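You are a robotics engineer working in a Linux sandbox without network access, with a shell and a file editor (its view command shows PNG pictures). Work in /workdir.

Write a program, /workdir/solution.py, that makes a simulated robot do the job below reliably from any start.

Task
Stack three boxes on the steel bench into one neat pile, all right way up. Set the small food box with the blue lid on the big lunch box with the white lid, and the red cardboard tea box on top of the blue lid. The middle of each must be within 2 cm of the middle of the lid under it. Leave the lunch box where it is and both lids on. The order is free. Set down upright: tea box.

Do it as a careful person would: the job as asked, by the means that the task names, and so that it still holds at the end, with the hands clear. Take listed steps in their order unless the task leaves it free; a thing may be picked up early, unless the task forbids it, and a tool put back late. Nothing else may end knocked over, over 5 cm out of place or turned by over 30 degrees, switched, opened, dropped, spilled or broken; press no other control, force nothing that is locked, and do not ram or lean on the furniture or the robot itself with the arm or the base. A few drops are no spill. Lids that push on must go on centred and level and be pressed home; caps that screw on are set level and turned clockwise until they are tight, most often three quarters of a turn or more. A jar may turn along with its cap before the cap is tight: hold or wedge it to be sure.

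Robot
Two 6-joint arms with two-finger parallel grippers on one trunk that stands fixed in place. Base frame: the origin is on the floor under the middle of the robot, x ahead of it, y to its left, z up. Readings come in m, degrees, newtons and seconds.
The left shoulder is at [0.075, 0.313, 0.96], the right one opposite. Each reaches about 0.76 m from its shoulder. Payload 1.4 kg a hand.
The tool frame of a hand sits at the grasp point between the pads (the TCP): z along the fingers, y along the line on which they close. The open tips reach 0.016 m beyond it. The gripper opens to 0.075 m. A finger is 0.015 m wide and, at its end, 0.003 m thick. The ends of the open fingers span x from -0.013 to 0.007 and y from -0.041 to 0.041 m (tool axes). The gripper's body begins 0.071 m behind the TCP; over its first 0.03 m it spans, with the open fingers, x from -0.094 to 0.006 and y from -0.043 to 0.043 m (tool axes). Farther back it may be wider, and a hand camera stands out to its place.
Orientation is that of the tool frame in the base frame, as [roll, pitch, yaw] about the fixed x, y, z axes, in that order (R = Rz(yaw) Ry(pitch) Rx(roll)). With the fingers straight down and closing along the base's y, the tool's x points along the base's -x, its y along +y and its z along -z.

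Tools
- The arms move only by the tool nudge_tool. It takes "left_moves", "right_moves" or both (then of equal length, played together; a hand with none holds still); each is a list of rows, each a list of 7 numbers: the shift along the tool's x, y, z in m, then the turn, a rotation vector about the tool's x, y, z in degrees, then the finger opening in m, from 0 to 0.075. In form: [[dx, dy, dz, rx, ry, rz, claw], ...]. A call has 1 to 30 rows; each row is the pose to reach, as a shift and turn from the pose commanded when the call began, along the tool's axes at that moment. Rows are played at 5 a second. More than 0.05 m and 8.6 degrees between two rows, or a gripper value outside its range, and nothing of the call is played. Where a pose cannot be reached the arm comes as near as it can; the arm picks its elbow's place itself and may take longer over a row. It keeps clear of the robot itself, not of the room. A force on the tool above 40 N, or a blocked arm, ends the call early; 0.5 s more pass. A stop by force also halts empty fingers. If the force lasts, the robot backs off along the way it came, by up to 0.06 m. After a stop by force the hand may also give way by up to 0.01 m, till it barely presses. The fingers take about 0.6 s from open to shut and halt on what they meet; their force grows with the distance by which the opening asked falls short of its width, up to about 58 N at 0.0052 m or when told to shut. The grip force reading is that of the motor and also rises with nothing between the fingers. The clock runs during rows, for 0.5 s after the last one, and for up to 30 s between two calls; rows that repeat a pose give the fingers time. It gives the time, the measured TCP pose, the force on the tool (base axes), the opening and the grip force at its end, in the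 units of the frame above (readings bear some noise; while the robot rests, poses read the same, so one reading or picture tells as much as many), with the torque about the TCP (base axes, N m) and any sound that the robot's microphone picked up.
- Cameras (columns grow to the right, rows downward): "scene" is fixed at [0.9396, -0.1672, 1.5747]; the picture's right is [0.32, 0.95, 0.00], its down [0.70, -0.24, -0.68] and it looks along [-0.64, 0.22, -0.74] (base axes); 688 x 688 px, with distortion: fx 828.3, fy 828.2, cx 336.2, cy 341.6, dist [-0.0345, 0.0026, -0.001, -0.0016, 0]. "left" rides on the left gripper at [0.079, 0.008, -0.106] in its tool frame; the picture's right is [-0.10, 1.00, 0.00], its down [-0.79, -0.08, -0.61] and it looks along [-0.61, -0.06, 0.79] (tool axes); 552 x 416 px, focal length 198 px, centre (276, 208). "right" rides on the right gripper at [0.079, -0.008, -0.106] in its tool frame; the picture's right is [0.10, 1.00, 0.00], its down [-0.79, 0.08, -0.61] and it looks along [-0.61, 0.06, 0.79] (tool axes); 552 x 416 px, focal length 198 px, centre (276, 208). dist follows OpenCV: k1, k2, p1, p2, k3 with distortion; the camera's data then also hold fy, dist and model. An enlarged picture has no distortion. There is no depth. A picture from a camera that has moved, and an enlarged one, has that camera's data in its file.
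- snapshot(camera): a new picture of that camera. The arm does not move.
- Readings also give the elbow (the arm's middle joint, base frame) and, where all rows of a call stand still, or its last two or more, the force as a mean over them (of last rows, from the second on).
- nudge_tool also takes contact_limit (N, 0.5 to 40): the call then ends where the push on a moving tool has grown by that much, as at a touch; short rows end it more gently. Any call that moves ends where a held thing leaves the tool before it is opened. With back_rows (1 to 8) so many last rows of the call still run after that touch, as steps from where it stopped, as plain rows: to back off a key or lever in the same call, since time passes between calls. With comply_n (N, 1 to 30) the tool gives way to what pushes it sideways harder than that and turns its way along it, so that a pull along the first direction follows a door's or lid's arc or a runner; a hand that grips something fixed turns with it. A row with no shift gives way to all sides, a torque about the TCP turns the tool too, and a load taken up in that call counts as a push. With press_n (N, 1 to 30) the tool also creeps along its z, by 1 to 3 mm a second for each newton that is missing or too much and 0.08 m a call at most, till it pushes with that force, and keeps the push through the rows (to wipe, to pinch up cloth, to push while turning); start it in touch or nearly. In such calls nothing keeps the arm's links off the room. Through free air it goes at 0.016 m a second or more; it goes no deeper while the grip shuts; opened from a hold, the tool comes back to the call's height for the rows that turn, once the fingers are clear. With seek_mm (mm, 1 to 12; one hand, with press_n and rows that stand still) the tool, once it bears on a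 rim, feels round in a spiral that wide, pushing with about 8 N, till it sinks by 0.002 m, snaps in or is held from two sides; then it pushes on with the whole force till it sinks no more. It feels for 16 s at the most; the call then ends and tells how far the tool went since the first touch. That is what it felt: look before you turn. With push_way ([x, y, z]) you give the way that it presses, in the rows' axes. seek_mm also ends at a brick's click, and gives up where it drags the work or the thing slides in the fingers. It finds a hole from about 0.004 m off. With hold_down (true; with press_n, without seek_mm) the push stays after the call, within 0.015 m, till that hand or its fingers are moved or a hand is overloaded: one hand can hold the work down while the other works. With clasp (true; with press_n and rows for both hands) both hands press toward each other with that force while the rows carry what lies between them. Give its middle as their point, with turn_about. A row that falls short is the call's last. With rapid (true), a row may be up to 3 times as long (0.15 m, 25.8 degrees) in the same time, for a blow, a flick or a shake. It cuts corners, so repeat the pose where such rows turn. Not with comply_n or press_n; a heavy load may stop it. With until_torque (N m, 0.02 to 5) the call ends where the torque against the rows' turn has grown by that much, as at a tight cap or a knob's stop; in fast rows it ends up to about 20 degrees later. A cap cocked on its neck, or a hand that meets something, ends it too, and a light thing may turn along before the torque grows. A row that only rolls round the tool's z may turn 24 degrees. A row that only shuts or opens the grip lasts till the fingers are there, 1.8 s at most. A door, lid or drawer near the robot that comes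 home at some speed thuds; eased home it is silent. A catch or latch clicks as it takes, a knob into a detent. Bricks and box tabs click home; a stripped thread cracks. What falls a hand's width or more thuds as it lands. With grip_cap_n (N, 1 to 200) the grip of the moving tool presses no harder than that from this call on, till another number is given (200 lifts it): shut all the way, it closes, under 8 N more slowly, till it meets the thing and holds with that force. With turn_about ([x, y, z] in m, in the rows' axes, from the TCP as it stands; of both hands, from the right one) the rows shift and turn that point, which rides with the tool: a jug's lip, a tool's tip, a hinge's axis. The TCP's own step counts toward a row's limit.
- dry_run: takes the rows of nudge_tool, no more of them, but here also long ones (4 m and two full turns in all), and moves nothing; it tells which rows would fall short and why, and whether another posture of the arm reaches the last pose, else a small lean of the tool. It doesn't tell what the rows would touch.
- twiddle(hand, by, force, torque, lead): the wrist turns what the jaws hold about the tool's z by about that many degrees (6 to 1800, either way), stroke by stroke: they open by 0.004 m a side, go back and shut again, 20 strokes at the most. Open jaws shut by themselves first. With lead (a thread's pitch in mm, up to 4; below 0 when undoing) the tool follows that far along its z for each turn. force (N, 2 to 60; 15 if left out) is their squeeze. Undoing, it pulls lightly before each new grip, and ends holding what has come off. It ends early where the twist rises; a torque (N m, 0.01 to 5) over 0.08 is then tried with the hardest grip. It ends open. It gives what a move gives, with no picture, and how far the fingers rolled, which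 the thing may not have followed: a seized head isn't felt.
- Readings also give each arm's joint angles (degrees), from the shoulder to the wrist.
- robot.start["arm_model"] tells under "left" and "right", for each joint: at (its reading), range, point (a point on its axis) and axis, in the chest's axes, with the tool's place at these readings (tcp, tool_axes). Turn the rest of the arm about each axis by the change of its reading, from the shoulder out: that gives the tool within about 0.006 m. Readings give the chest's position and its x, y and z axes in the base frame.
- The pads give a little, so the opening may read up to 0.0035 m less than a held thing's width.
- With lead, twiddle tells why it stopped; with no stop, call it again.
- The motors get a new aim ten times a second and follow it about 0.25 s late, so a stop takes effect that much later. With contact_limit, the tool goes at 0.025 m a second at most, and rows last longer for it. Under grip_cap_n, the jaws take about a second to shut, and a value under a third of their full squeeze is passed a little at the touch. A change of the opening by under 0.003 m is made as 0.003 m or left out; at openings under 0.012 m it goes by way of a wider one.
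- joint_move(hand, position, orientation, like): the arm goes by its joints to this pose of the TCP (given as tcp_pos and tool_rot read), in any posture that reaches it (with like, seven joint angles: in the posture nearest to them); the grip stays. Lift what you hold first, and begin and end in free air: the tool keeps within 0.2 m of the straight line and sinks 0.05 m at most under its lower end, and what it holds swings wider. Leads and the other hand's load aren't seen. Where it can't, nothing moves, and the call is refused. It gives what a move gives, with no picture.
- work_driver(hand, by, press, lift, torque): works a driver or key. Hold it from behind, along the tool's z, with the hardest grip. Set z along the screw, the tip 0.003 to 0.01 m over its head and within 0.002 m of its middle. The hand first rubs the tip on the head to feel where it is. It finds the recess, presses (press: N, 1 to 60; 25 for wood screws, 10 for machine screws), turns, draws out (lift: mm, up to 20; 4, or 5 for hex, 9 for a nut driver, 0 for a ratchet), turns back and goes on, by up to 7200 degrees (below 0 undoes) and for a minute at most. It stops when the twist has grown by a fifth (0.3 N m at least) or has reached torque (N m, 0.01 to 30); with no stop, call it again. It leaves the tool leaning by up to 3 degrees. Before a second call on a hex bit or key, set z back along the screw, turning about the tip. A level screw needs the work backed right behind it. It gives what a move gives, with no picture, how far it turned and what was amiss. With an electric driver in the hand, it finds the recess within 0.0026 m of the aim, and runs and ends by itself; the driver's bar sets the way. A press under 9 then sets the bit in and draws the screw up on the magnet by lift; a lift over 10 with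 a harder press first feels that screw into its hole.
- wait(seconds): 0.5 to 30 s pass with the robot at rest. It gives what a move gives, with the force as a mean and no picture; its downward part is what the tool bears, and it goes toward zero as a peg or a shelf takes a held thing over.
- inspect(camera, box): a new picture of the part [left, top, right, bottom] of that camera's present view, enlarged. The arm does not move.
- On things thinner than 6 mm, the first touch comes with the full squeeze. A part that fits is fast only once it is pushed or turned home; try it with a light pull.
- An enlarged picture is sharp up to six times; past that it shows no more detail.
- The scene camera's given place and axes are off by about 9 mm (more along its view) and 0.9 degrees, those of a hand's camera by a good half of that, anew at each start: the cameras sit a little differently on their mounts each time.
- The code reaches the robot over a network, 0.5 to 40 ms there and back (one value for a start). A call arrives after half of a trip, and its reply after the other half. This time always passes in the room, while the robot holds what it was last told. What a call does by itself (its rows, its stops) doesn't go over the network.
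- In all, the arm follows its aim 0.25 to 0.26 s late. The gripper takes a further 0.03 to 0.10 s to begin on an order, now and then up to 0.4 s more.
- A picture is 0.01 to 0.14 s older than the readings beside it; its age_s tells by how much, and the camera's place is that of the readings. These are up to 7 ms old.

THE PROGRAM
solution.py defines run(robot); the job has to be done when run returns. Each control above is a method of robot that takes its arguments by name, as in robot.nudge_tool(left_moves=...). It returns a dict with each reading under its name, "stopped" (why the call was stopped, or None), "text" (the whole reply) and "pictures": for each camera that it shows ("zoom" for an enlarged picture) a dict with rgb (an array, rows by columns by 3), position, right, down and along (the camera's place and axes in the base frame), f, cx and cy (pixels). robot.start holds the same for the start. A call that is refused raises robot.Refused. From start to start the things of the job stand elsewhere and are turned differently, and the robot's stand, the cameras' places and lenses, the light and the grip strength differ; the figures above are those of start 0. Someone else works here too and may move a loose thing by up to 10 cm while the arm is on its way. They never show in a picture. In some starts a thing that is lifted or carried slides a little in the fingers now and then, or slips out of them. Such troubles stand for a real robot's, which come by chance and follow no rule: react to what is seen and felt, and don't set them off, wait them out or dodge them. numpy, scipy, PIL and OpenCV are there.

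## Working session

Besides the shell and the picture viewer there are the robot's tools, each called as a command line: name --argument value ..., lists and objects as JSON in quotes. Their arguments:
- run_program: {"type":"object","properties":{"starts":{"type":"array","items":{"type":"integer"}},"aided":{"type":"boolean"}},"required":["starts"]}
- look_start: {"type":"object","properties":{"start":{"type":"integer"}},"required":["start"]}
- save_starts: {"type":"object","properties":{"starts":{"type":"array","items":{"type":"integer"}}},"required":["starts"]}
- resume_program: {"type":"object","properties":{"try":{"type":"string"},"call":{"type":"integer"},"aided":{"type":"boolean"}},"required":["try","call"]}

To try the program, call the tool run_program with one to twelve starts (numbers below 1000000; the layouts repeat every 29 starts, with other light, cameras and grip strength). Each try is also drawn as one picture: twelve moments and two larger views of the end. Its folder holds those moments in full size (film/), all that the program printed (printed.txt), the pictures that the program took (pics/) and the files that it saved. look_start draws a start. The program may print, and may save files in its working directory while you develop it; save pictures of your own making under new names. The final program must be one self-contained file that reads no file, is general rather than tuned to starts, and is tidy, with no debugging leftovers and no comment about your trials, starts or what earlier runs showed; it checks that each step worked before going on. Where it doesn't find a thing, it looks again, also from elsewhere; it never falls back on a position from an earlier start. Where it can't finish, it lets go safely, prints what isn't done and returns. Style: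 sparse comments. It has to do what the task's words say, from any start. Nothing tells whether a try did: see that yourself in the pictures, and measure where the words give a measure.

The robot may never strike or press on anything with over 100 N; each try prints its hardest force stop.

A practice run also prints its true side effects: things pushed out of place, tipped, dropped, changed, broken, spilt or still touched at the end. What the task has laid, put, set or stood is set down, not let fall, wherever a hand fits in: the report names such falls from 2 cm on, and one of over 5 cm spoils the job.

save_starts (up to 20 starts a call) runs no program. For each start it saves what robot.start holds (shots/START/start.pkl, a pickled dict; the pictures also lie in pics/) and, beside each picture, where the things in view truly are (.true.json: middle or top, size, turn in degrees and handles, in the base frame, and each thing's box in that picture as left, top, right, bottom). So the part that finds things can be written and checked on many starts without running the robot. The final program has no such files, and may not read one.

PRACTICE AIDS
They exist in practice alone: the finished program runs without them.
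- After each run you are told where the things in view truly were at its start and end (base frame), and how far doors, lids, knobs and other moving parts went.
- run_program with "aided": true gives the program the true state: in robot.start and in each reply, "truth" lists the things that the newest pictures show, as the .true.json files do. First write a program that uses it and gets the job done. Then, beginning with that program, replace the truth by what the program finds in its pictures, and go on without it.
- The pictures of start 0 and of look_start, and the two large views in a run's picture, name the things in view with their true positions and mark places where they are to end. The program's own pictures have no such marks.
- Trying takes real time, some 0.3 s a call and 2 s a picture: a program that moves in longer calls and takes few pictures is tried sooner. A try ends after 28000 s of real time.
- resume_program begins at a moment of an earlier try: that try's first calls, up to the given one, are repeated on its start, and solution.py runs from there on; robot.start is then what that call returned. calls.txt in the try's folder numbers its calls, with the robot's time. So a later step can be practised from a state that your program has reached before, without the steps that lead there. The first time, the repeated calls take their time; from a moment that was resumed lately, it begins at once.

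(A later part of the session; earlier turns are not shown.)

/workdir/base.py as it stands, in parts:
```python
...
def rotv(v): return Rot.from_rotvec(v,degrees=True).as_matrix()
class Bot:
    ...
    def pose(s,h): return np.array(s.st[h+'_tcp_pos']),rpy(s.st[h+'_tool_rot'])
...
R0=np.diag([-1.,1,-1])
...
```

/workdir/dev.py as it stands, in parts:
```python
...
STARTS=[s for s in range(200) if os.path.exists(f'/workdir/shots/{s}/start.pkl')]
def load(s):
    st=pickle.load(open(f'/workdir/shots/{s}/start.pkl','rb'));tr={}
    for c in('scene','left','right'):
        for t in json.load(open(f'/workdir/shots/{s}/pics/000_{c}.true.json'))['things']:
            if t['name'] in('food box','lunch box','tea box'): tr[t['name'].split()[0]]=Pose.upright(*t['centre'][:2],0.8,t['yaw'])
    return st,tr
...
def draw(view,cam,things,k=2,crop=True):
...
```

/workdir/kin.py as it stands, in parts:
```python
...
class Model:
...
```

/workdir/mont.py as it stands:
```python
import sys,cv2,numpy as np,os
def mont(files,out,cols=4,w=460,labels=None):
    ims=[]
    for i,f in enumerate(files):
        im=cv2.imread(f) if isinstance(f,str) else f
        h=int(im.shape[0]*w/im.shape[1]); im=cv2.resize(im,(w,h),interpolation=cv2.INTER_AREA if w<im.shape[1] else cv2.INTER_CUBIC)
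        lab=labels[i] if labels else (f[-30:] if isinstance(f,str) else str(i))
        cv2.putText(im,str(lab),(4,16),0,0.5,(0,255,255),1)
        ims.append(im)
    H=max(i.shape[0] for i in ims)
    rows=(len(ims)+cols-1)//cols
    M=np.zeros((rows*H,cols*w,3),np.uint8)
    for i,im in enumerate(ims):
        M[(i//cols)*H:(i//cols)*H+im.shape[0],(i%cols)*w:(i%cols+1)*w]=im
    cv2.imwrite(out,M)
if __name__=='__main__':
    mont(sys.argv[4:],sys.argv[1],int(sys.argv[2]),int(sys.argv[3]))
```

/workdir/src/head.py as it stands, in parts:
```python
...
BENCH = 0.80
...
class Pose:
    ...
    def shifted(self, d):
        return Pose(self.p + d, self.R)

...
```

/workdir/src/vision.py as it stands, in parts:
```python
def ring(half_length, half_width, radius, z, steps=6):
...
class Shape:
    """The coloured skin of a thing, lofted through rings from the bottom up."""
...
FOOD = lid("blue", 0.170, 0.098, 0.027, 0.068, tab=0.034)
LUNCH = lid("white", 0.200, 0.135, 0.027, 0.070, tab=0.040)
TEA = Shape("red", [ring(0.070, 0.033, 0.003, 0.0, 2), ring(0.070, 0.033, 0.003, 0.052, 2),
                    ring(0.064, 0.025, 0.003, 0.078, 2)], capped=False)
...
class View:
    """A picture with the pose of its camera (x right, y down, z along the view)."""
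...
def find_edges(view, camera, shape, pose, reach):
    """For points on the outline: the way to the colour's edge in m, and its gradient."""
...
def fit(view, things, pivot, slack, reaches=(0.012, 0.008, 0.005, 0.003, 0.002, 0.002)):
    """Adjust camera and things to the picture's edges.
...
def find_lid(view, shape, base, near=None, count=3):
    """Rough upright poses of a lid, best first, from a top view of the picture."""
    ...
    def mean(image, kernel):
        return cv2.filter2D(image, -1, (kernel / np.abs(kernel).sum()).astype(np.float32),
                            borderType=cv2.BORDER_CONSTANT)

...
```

View /workdir/v/a.png

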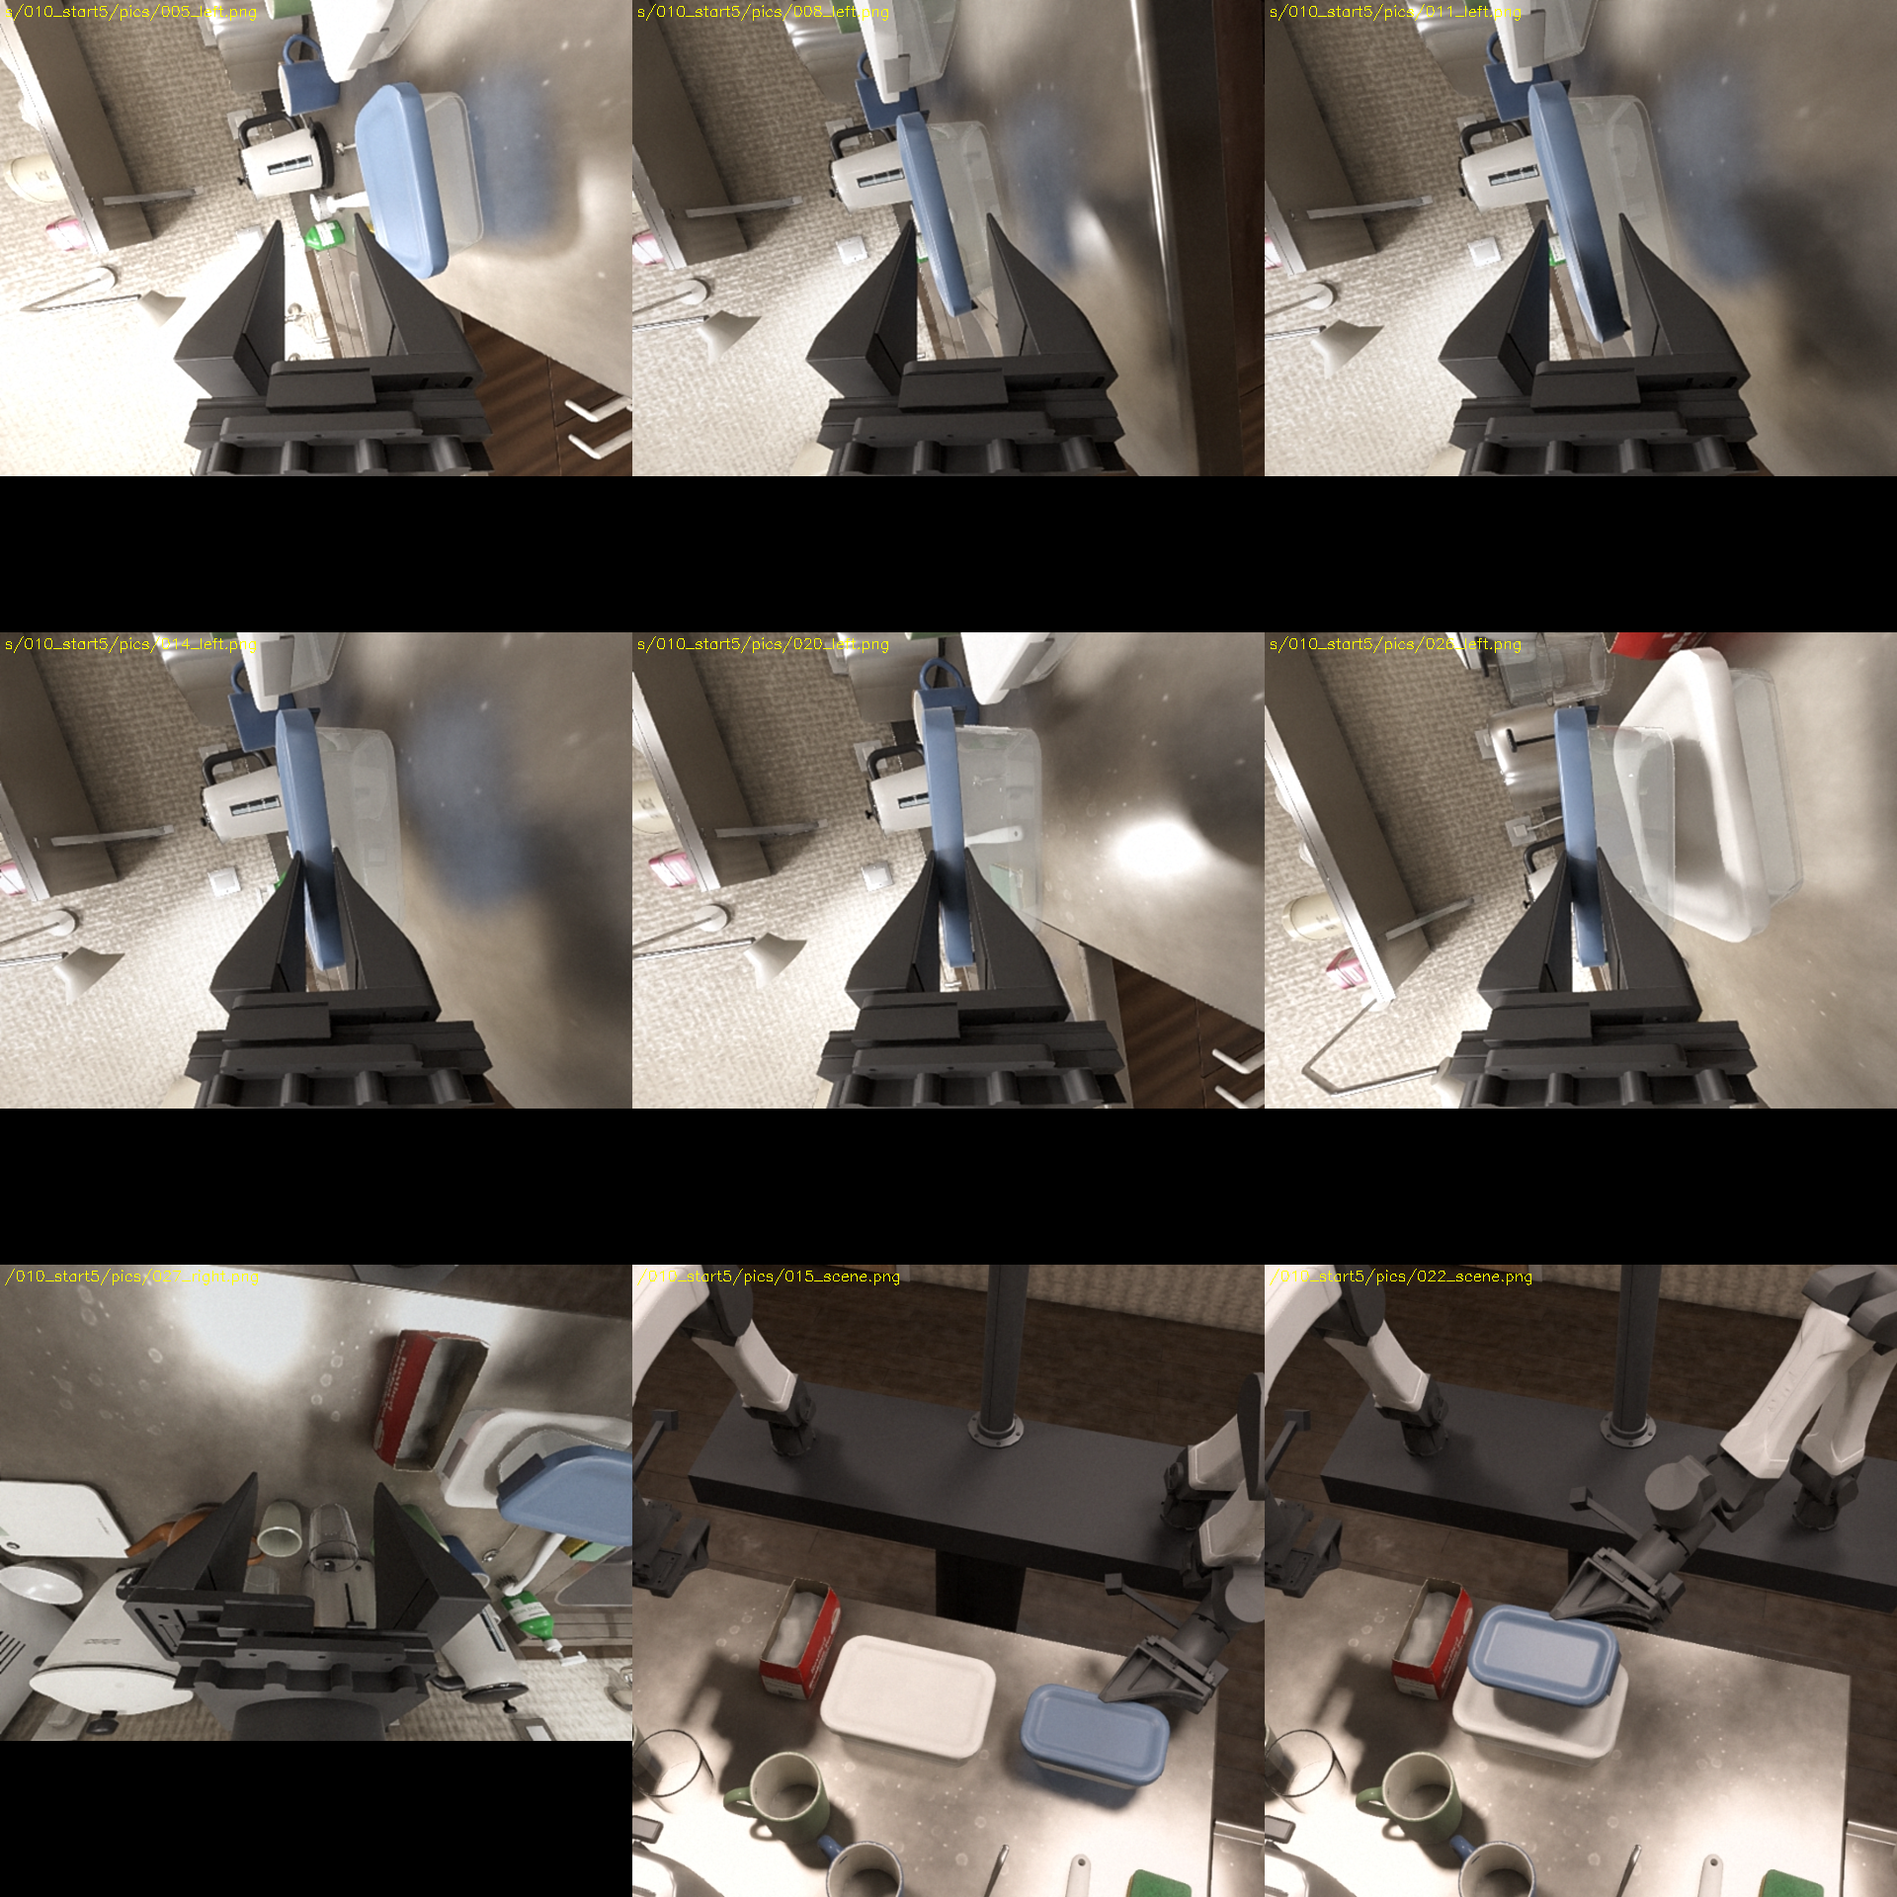

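```bash
cd /workdir && cat > t9.py <<'E'
from dev import *
def tool(st,h): return Pose(st[h+'_tcp_pos'],Rotation.from_euler('xyz',st[h+'_tool_rot'],degrees=True).as_matrix())
ims=[]
for s,c in [(5,'right'),(4,'right'),(6,'right'),(9,'right'),(11,'right'),(2,'right'),(1,'scene'),(5,'scene'),(10,'scene'),(11,'scene'),(8,'scene'),(21,'scene')]:
    st,tr=load(s);v=View(st['pictures'][c])
    if c=='scene':
        f=find_lid(v,LUNCH,BENCH);_,(p,),_=fit(v,[(LUNCH,f[0][1],[.02,.02,1e-5,1e-3,1e-3,10])],v.pose.p,[1e-5]*6)
        g=tr['tea'].shifted(p.p-tr['lunch'].p);cam,(p,),sup=fit(v,[(TEA,g,[.02,.02,.01,1e-3,1e-3,3])],v.pose.p,[1e-5]*6)
    else: cam,(p,),sup=fit(v,[(TEA,tr['tea'],[1e-5]*6)],tool(st,c).p,[.01]*3+[3]*3)
    print(s,sup)
    ims.append(draw(v,cam,[(TEA,p)],k=4))
mont(ims,'v/a.png',4,480)
E
python3 t9.py
cat > t8.py <<'E'
import pickle,numpy as np,itertools,builtins
from kin import *
print=builtins.print
st=pickle.load(open('shots/0/start.pkl','rb'))
M=Model(st,'right')
def ori(az,lean): return rotv([0,0,az])@rotv([0,-lean,0])@R0
def ik(p,R):
    best=None
    for q0 in([0,0,140,-40,90,0],[10,30,80,30,90,0]):
        q,e=M.ik(p,R,q0)
        if best is None or e<best[1]: best=q,e
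    return best
for lx,ly in[(0.44,-0.06),(0.44,0.04),(0.49,0.04),(0.54,-0.06),(0.54,0.04)]:
  print(lx,ly)
  for lean in(20,30,40,50,60):
        o=[]
        for z in(0.975,1.02):
            q,e=ik(np.array([lx,ly-0.03,z]),ori(90,lean));o.append('%s%s'%(np.round(q).astype(int),' ' if e<1e-3 else 'X%.0f'%(e*1000)))
        for p in([0.336,-0.3,0.845],[0.48,-0.17,0.845]):
            q,e=ik(np.array(p),ori(0,lean));o.append('%s%s'%(np.round(q).astype(int),' ' if e<1e-3 else 'X%.0f'%(e*1000)))
        print('  ',lean,*o)
E
python3 t8.py
```

```text
5 [(np.float64(0.552404590983396), np.float64(0.397000931661447))]
4 [(np.float64(0.31694205085909494), np.float64(0.5355972448681908))]
6 [(np.float64(0.394373755655204), np.float64(0.37548916241184))]
9 [(np.float64(0.7631432356426805), np.float64(0.3786103565428689))]
11 [(np.float64(0.304209690477112), np.float64(0.4197721464443857))]
2 [(np.float64(0.14852841118742577), np.float64(0.41642705318435086))]
1 [(np.float64(0.5980897488569998), np.float64(0.5095779755635272))]
5 [(np.float64(0.3939610778523825), np.float64(0.4400537603765896))]
10 [(np.float64(0.4425167986306078), np.float64(0.514719830765867))]
11 [(np.float64(0.22900955555333244), np.float64(0.6258036323535051))]
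8 [(np.float64(0.5680766588697936), np.float64(0.5200287446001477))]
21 [(np.float64(0.3178432362615664), np.float64(0.45647241823623314))]
0.44 -0.06
   20 [ 27  34  61  76  72 -61]  [ 27  38  44  88  72 -61]X6 [  0   1 136  23  90   0]  [18 34 92 35 96 17] 
   30 [ 23  29  70  68  63 -63]  [ 23  31  56  80  63 -63]  [  0  -7 146  11  90   0]  [ 19  27 105  19  99  17] 
   40 [ 20  25  78  61  53 -65]  [ 20  26  66  72  53 -65]  [  0 -13 156  -3  90   0]  [ 21  22 117   3 103  16] 
   50 [ 16  22  85  54  43 -66]  [ 16  23  75  64  43 -66]  [  0 -17 166 -19  90   0]  [ 22  20 128 -15 107  15] 
   60 [ 13  21  92  45  32 -65]  [ 13  20  83  55  32 -65]  [  0 -15 175 -41  90   0]X5 [ 24  20 137 -35 110  12] 
0.44 0.04
   20 [ 38  55  24  88  74 -50]X4 [ 38  56  15  88  74 -50]X38 [  0   1 136  23  90   0]  [18 34 92 35 96 17] 
   30 [ 35  41  51  70  66 -51]  [ 35  50  24  88  66 -51]  [  0  -7 146  11  90   0]  [ 19  27 105  19  99  17] 
   40 [ 32  34  66  57  57 -51]  [ 32  36  52  68  57 -51]  [  0 -13 156  -3  90   0]  [ 21  22 117   3 103  16] 
   50 [ 29  28  78  43  48 -49]  [ 29  29  67  54  48 -49]  [  0 -17 166 -19  90   0]  [ 22  20 128 -15 107  15] 
   60 [ 26  25  89  29  39 -45]  [ 26  24  80  38  39 -45]  [  0 -15 175 -41  90   0]X5 [ 24  20 137 -35 110  12] 
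0.49 0.04
   20 [ 34  65  15  88  74 -53]X46 [ 34  62  15  88  74 -53]X70 [  0   1 136  23  90   0]  [18 34 92 35 96 17] 
   30 [ 32  62  15  88  65 -54]X24 [ 32  60  15  88  65 -53]X48 [  0  -7 146  11  90   0]  [ 19  27 105  19  99  17] 
   40 [ 29  49  39  70  56 -54]  [ 29  58  15  86  56 -54]X21 [  0 -13 156  -3  90   0]  [ 21  22 117   3 103  16] 
   50 [ 26  41  58  54  47 -53]  [ 26  44  42  66  47 -53]  [  0 -17 166 -19  90   0]  [ 22  20 128 -15 107  15] 
   60 [ 24  36  71  38  37 -49]  [ 24  36  61  48  37 -49]  [  0 -15 175 -41  90   0]X5 [ 24  20 137 -35 110  12] 
0.54 -0.06
   20 [ 22  64  15  88  72 -66]X42 [ 22  62  15  88  72 -65]X67 [  0   1 136  23  90   0]  [18 34 92 35 96 17] 
   30 [ 19  63  15  88  62 -67]X24 [ 19  61  15  88  62 -66]X49 [  0  -7 146  11  90   0]  [ 19  27 105  19  99  17] 
   40 [ 16  62  15  88  52 -69]X8 [ 16  60  15  88  52 -67]X31 [  0 -13 156  -3  90   0]  [ 21  22 117   3 103  16] 
   50 [ 13  53  35  77  42 -70]  [ 13  59  15  88  42 -68]X13 [  0 -17 166 -19  90   0]  [ 22  20 128 -15 107  15] 
   60 [ 10  48  49  66  32 -70]  [ 10  54  28  81  32 -70]  [  0 -15 175 -41  90   0]X5 [ 24  20 137 -35 110  12] 
0.54 0.04
   20 [ 32  70  15  88  73 -55]X112 [ 32  68  15  88  73 -55]X129 [  0   1 136  23  90   0]  [18 34 92 35 96 17] 
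   30 [ 29  69  15  88  64 -55]X98 [ 29  66  15  88  64 -54]X114 [  0  -7 146  11  90   0]  [ 19  27 105  19  99  17] 
   40 [ 26  67  15  82  55 -55]X57 [ 26  65  15  87  55 -53]X96 [  0 -13 156  -3  90   0]  [ 21  22 117   3 103  16] 
   50 [ 24  65  15  75  46 -55]X11 [ 24  63  15  79  46 -53]X49 [  0 -17 166 -19  90   0]  [ 22  20 128 -15 107  15] 
   60 [ 21  51  45  52  36 -52]  [ 21  61  15  71  36 -52]X2 [  0 -15 175 -41  90   0]X5 [ 24  20 137 -35 110  12] 
```

View /workdir/v/a.png

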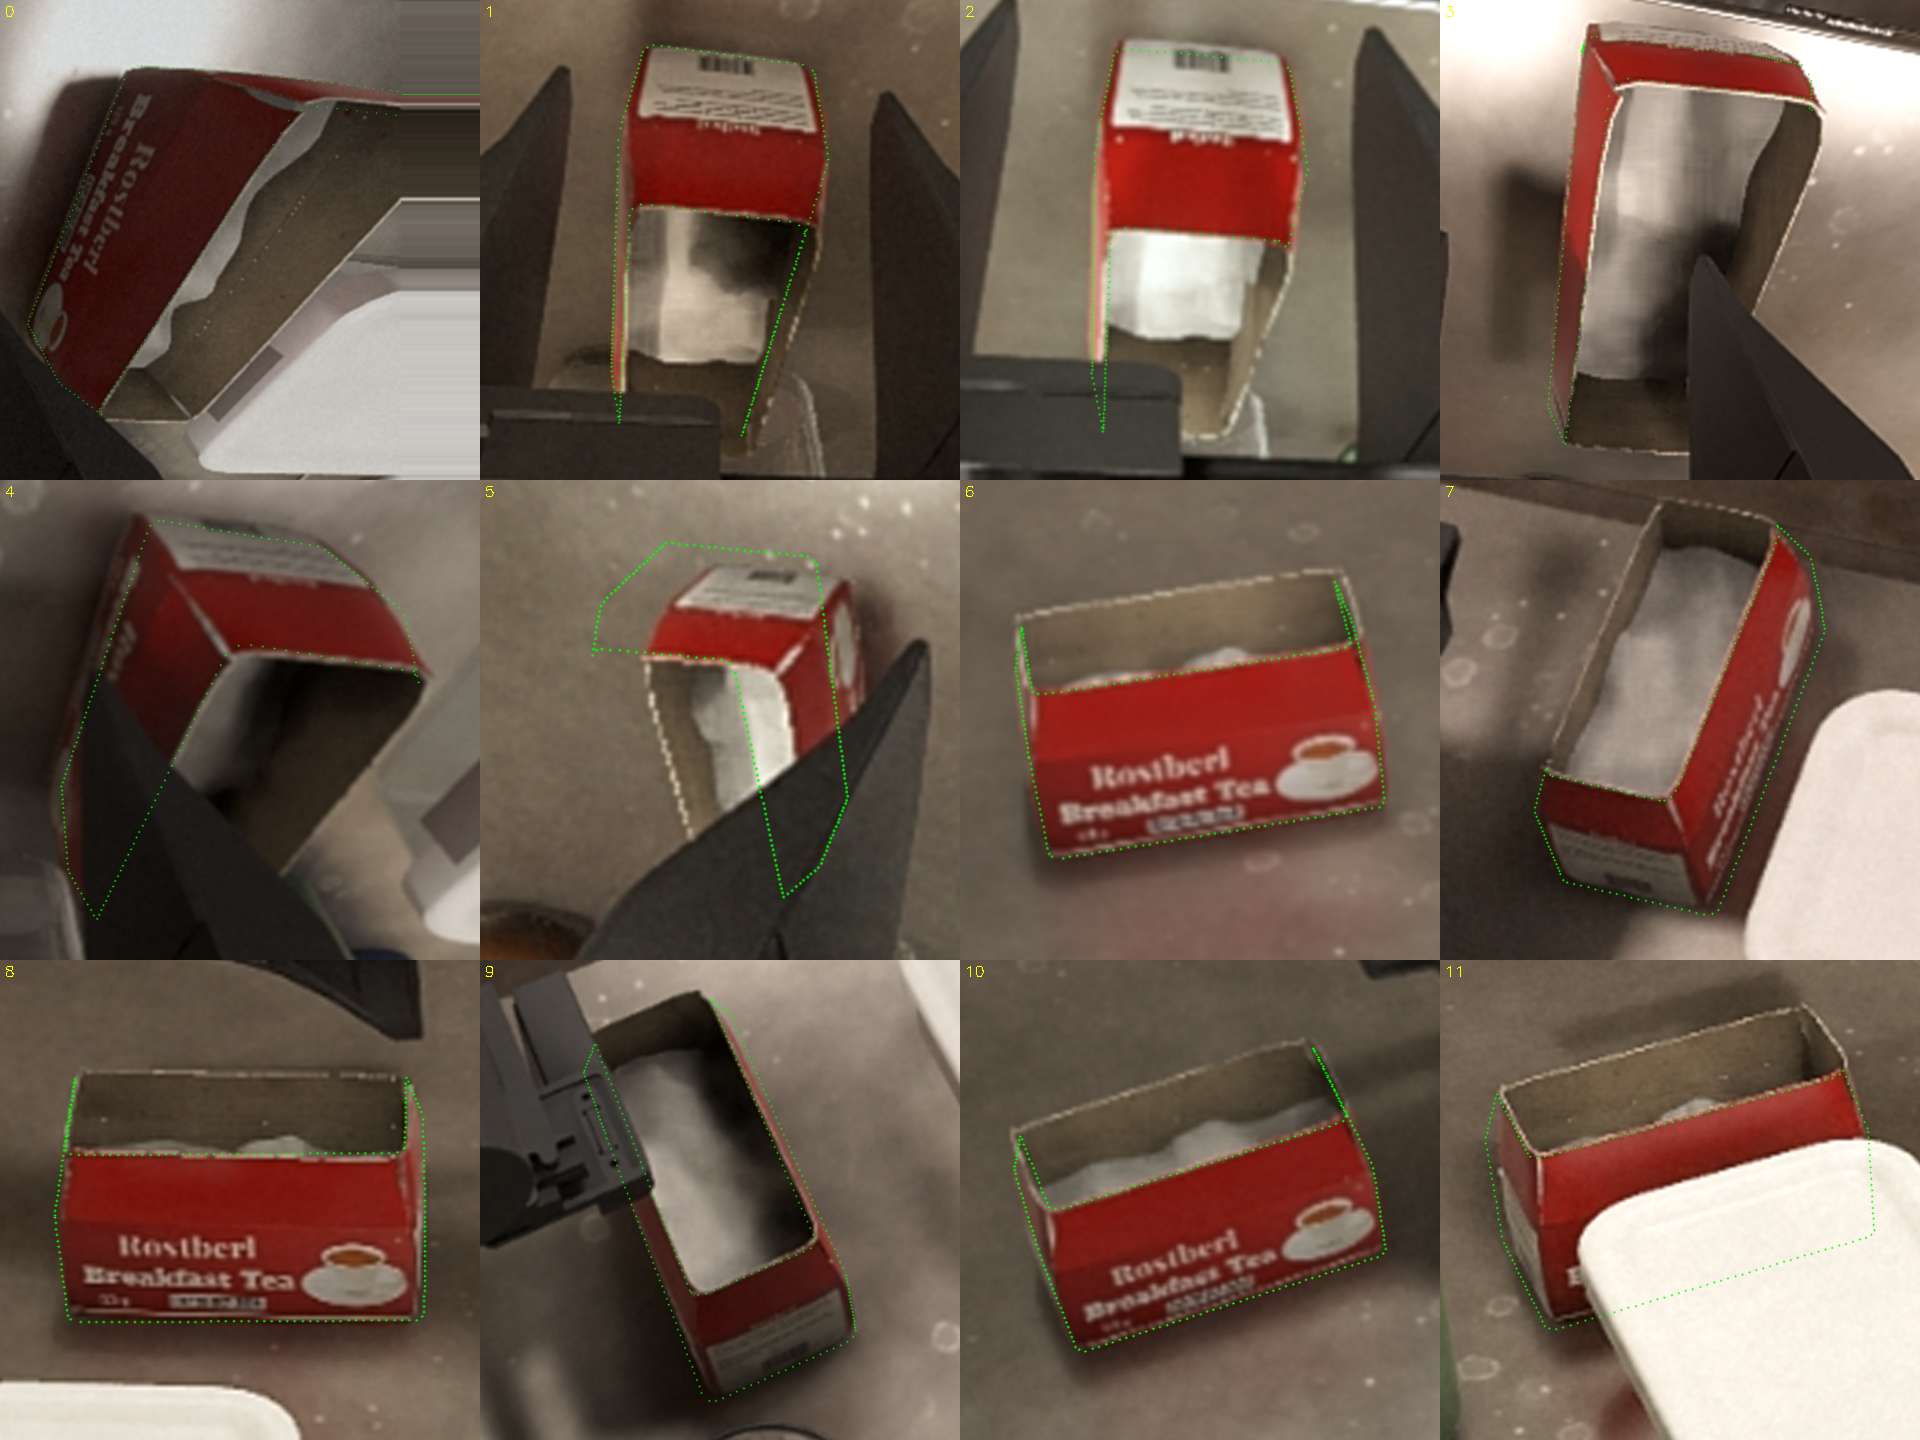

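```bash
cd /workdir && cat > t10.py <<'E'
from dev import *
data=[]
FIX=[1e-6]*6
for s in STARTS:
    st,tr=load(s);v=View(st['pictures']['scene'])
    f=find_lid(v,LUNCH,BENCH);d=f[0][1].p-tr['lunch'].p
    v.pose=v.pose.shifted(-d)
    c,_,sup=fit(v,[(LUNCH,tr['lunch'],FIX),(FOOD,tr['food'],FIX)],tr['lunch'].p,[.015]*3+[1.5]*3)
    v.pose=c;data.append((v,tr))
def refit(sh):
    S=[]
    for v,tr in data:
        v.pose,_,sup=fit(v,[(sh[k],tr[k],FIX) for k in sh],tr['lunch'].p,[.015]*3+[1.5]*3,reaches=(.004,.003,.002));S.append([x[0] for x in sup])
    print('support',np.mean(S,0))
def score(shape,k):
    t=0
    for v,tr in data:
        p,g,gap,w,seen=find_edges(v,v.pose,shape,tr[k],0.005);t+=(w*np.exp(-(gap/0.0015)**2)).sum()/seen.sum()
    return t/len(data)
def mk_lid(col,tab):
    def f(x):
        a,b,r,top,bot,fil=x/1000
        return Shape(col,[ring(a,b,r,bot),ring(a,b,r,top-fil),ring(a-.29*fil,b-.29*fil,r-.29*fil,top-.29*fil),ring(a-fil,b-fil,r-fil,top)],tab=tab)
    return f
def mk_tea(x):
    x=x/1000
    return Shape('red',[ring(x[0],x[1],.002,x[8],2),ring(x[2],x[3],.002,x[4],2),ring(x[5],x[6],.002,x[7],2)],capped=False)
P={'food':(mk_lid('blue',.034),np.array([85,49,27,68,51,4.])),'lunch':(mk_lid('white',.04),np.array([100,67.5,27,70,53,4.])),'tea':(mk_tea,np.array([69,32,69,32,52,65,26,77,1.]))}
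for it in range(3):
    for k,(mk,x) in P.items():
        b=score(mk(x),k)
        for st in(1.5,1.5,.5):
            for i in range(len(x)):
                if k!='tea' and i in(3,): continue
                for sg in(1,-1):
                    y=x.copy();y[i]+=sg*st;c=score(mk(y),k)
                    if c>b: b=c;x[:]=y;break
        print(k,x,round(b,3))
    refit({k:mk(x) for k,(mk,x) in P.items()})
sh={k:mk(x) for k,(mk,x) in P.items()}
mont([draw(v,v.pose,[(sh[k],tr[k])],k=4) for v,tr in data[1:12:3] for k in sh],'v/a.png',6,320)
E
time python3 t10.py
```

```text
food [85. 49. 29. 68. 51.  4.] 0.748
lunch [100.   67.5  29.   70.   53.    3.5] 0.871
tea [68.5 31.  67.5 29.  49.5 67.  24.  77.   1. ] 0.371
support [0.8584 0.9431 0.5067]
food [85.  49.  29.  68.  51.5  4. ] 0.753
lunch [100.   67.5  29.   70.   53.    3.5] 0.879
tea [68.5 31.  67.5 29.  51.  67.  24.  77.   1. ] 0.414
support [0.8585 0.9423 0.5093]
food [85.  49.  29.5 68.  51.5  4. ] 0.758
lunch [100.   67.5  29.   70.   53.    3.5] 0.878
tea [68.5 31.  67.5 29.  51.  67.  24.  77.   1. ] 0.414
support [0.8607 0.9433 0.5101]
real	0m51.758s
user	0m50.849s
sys	0m0.757s
```

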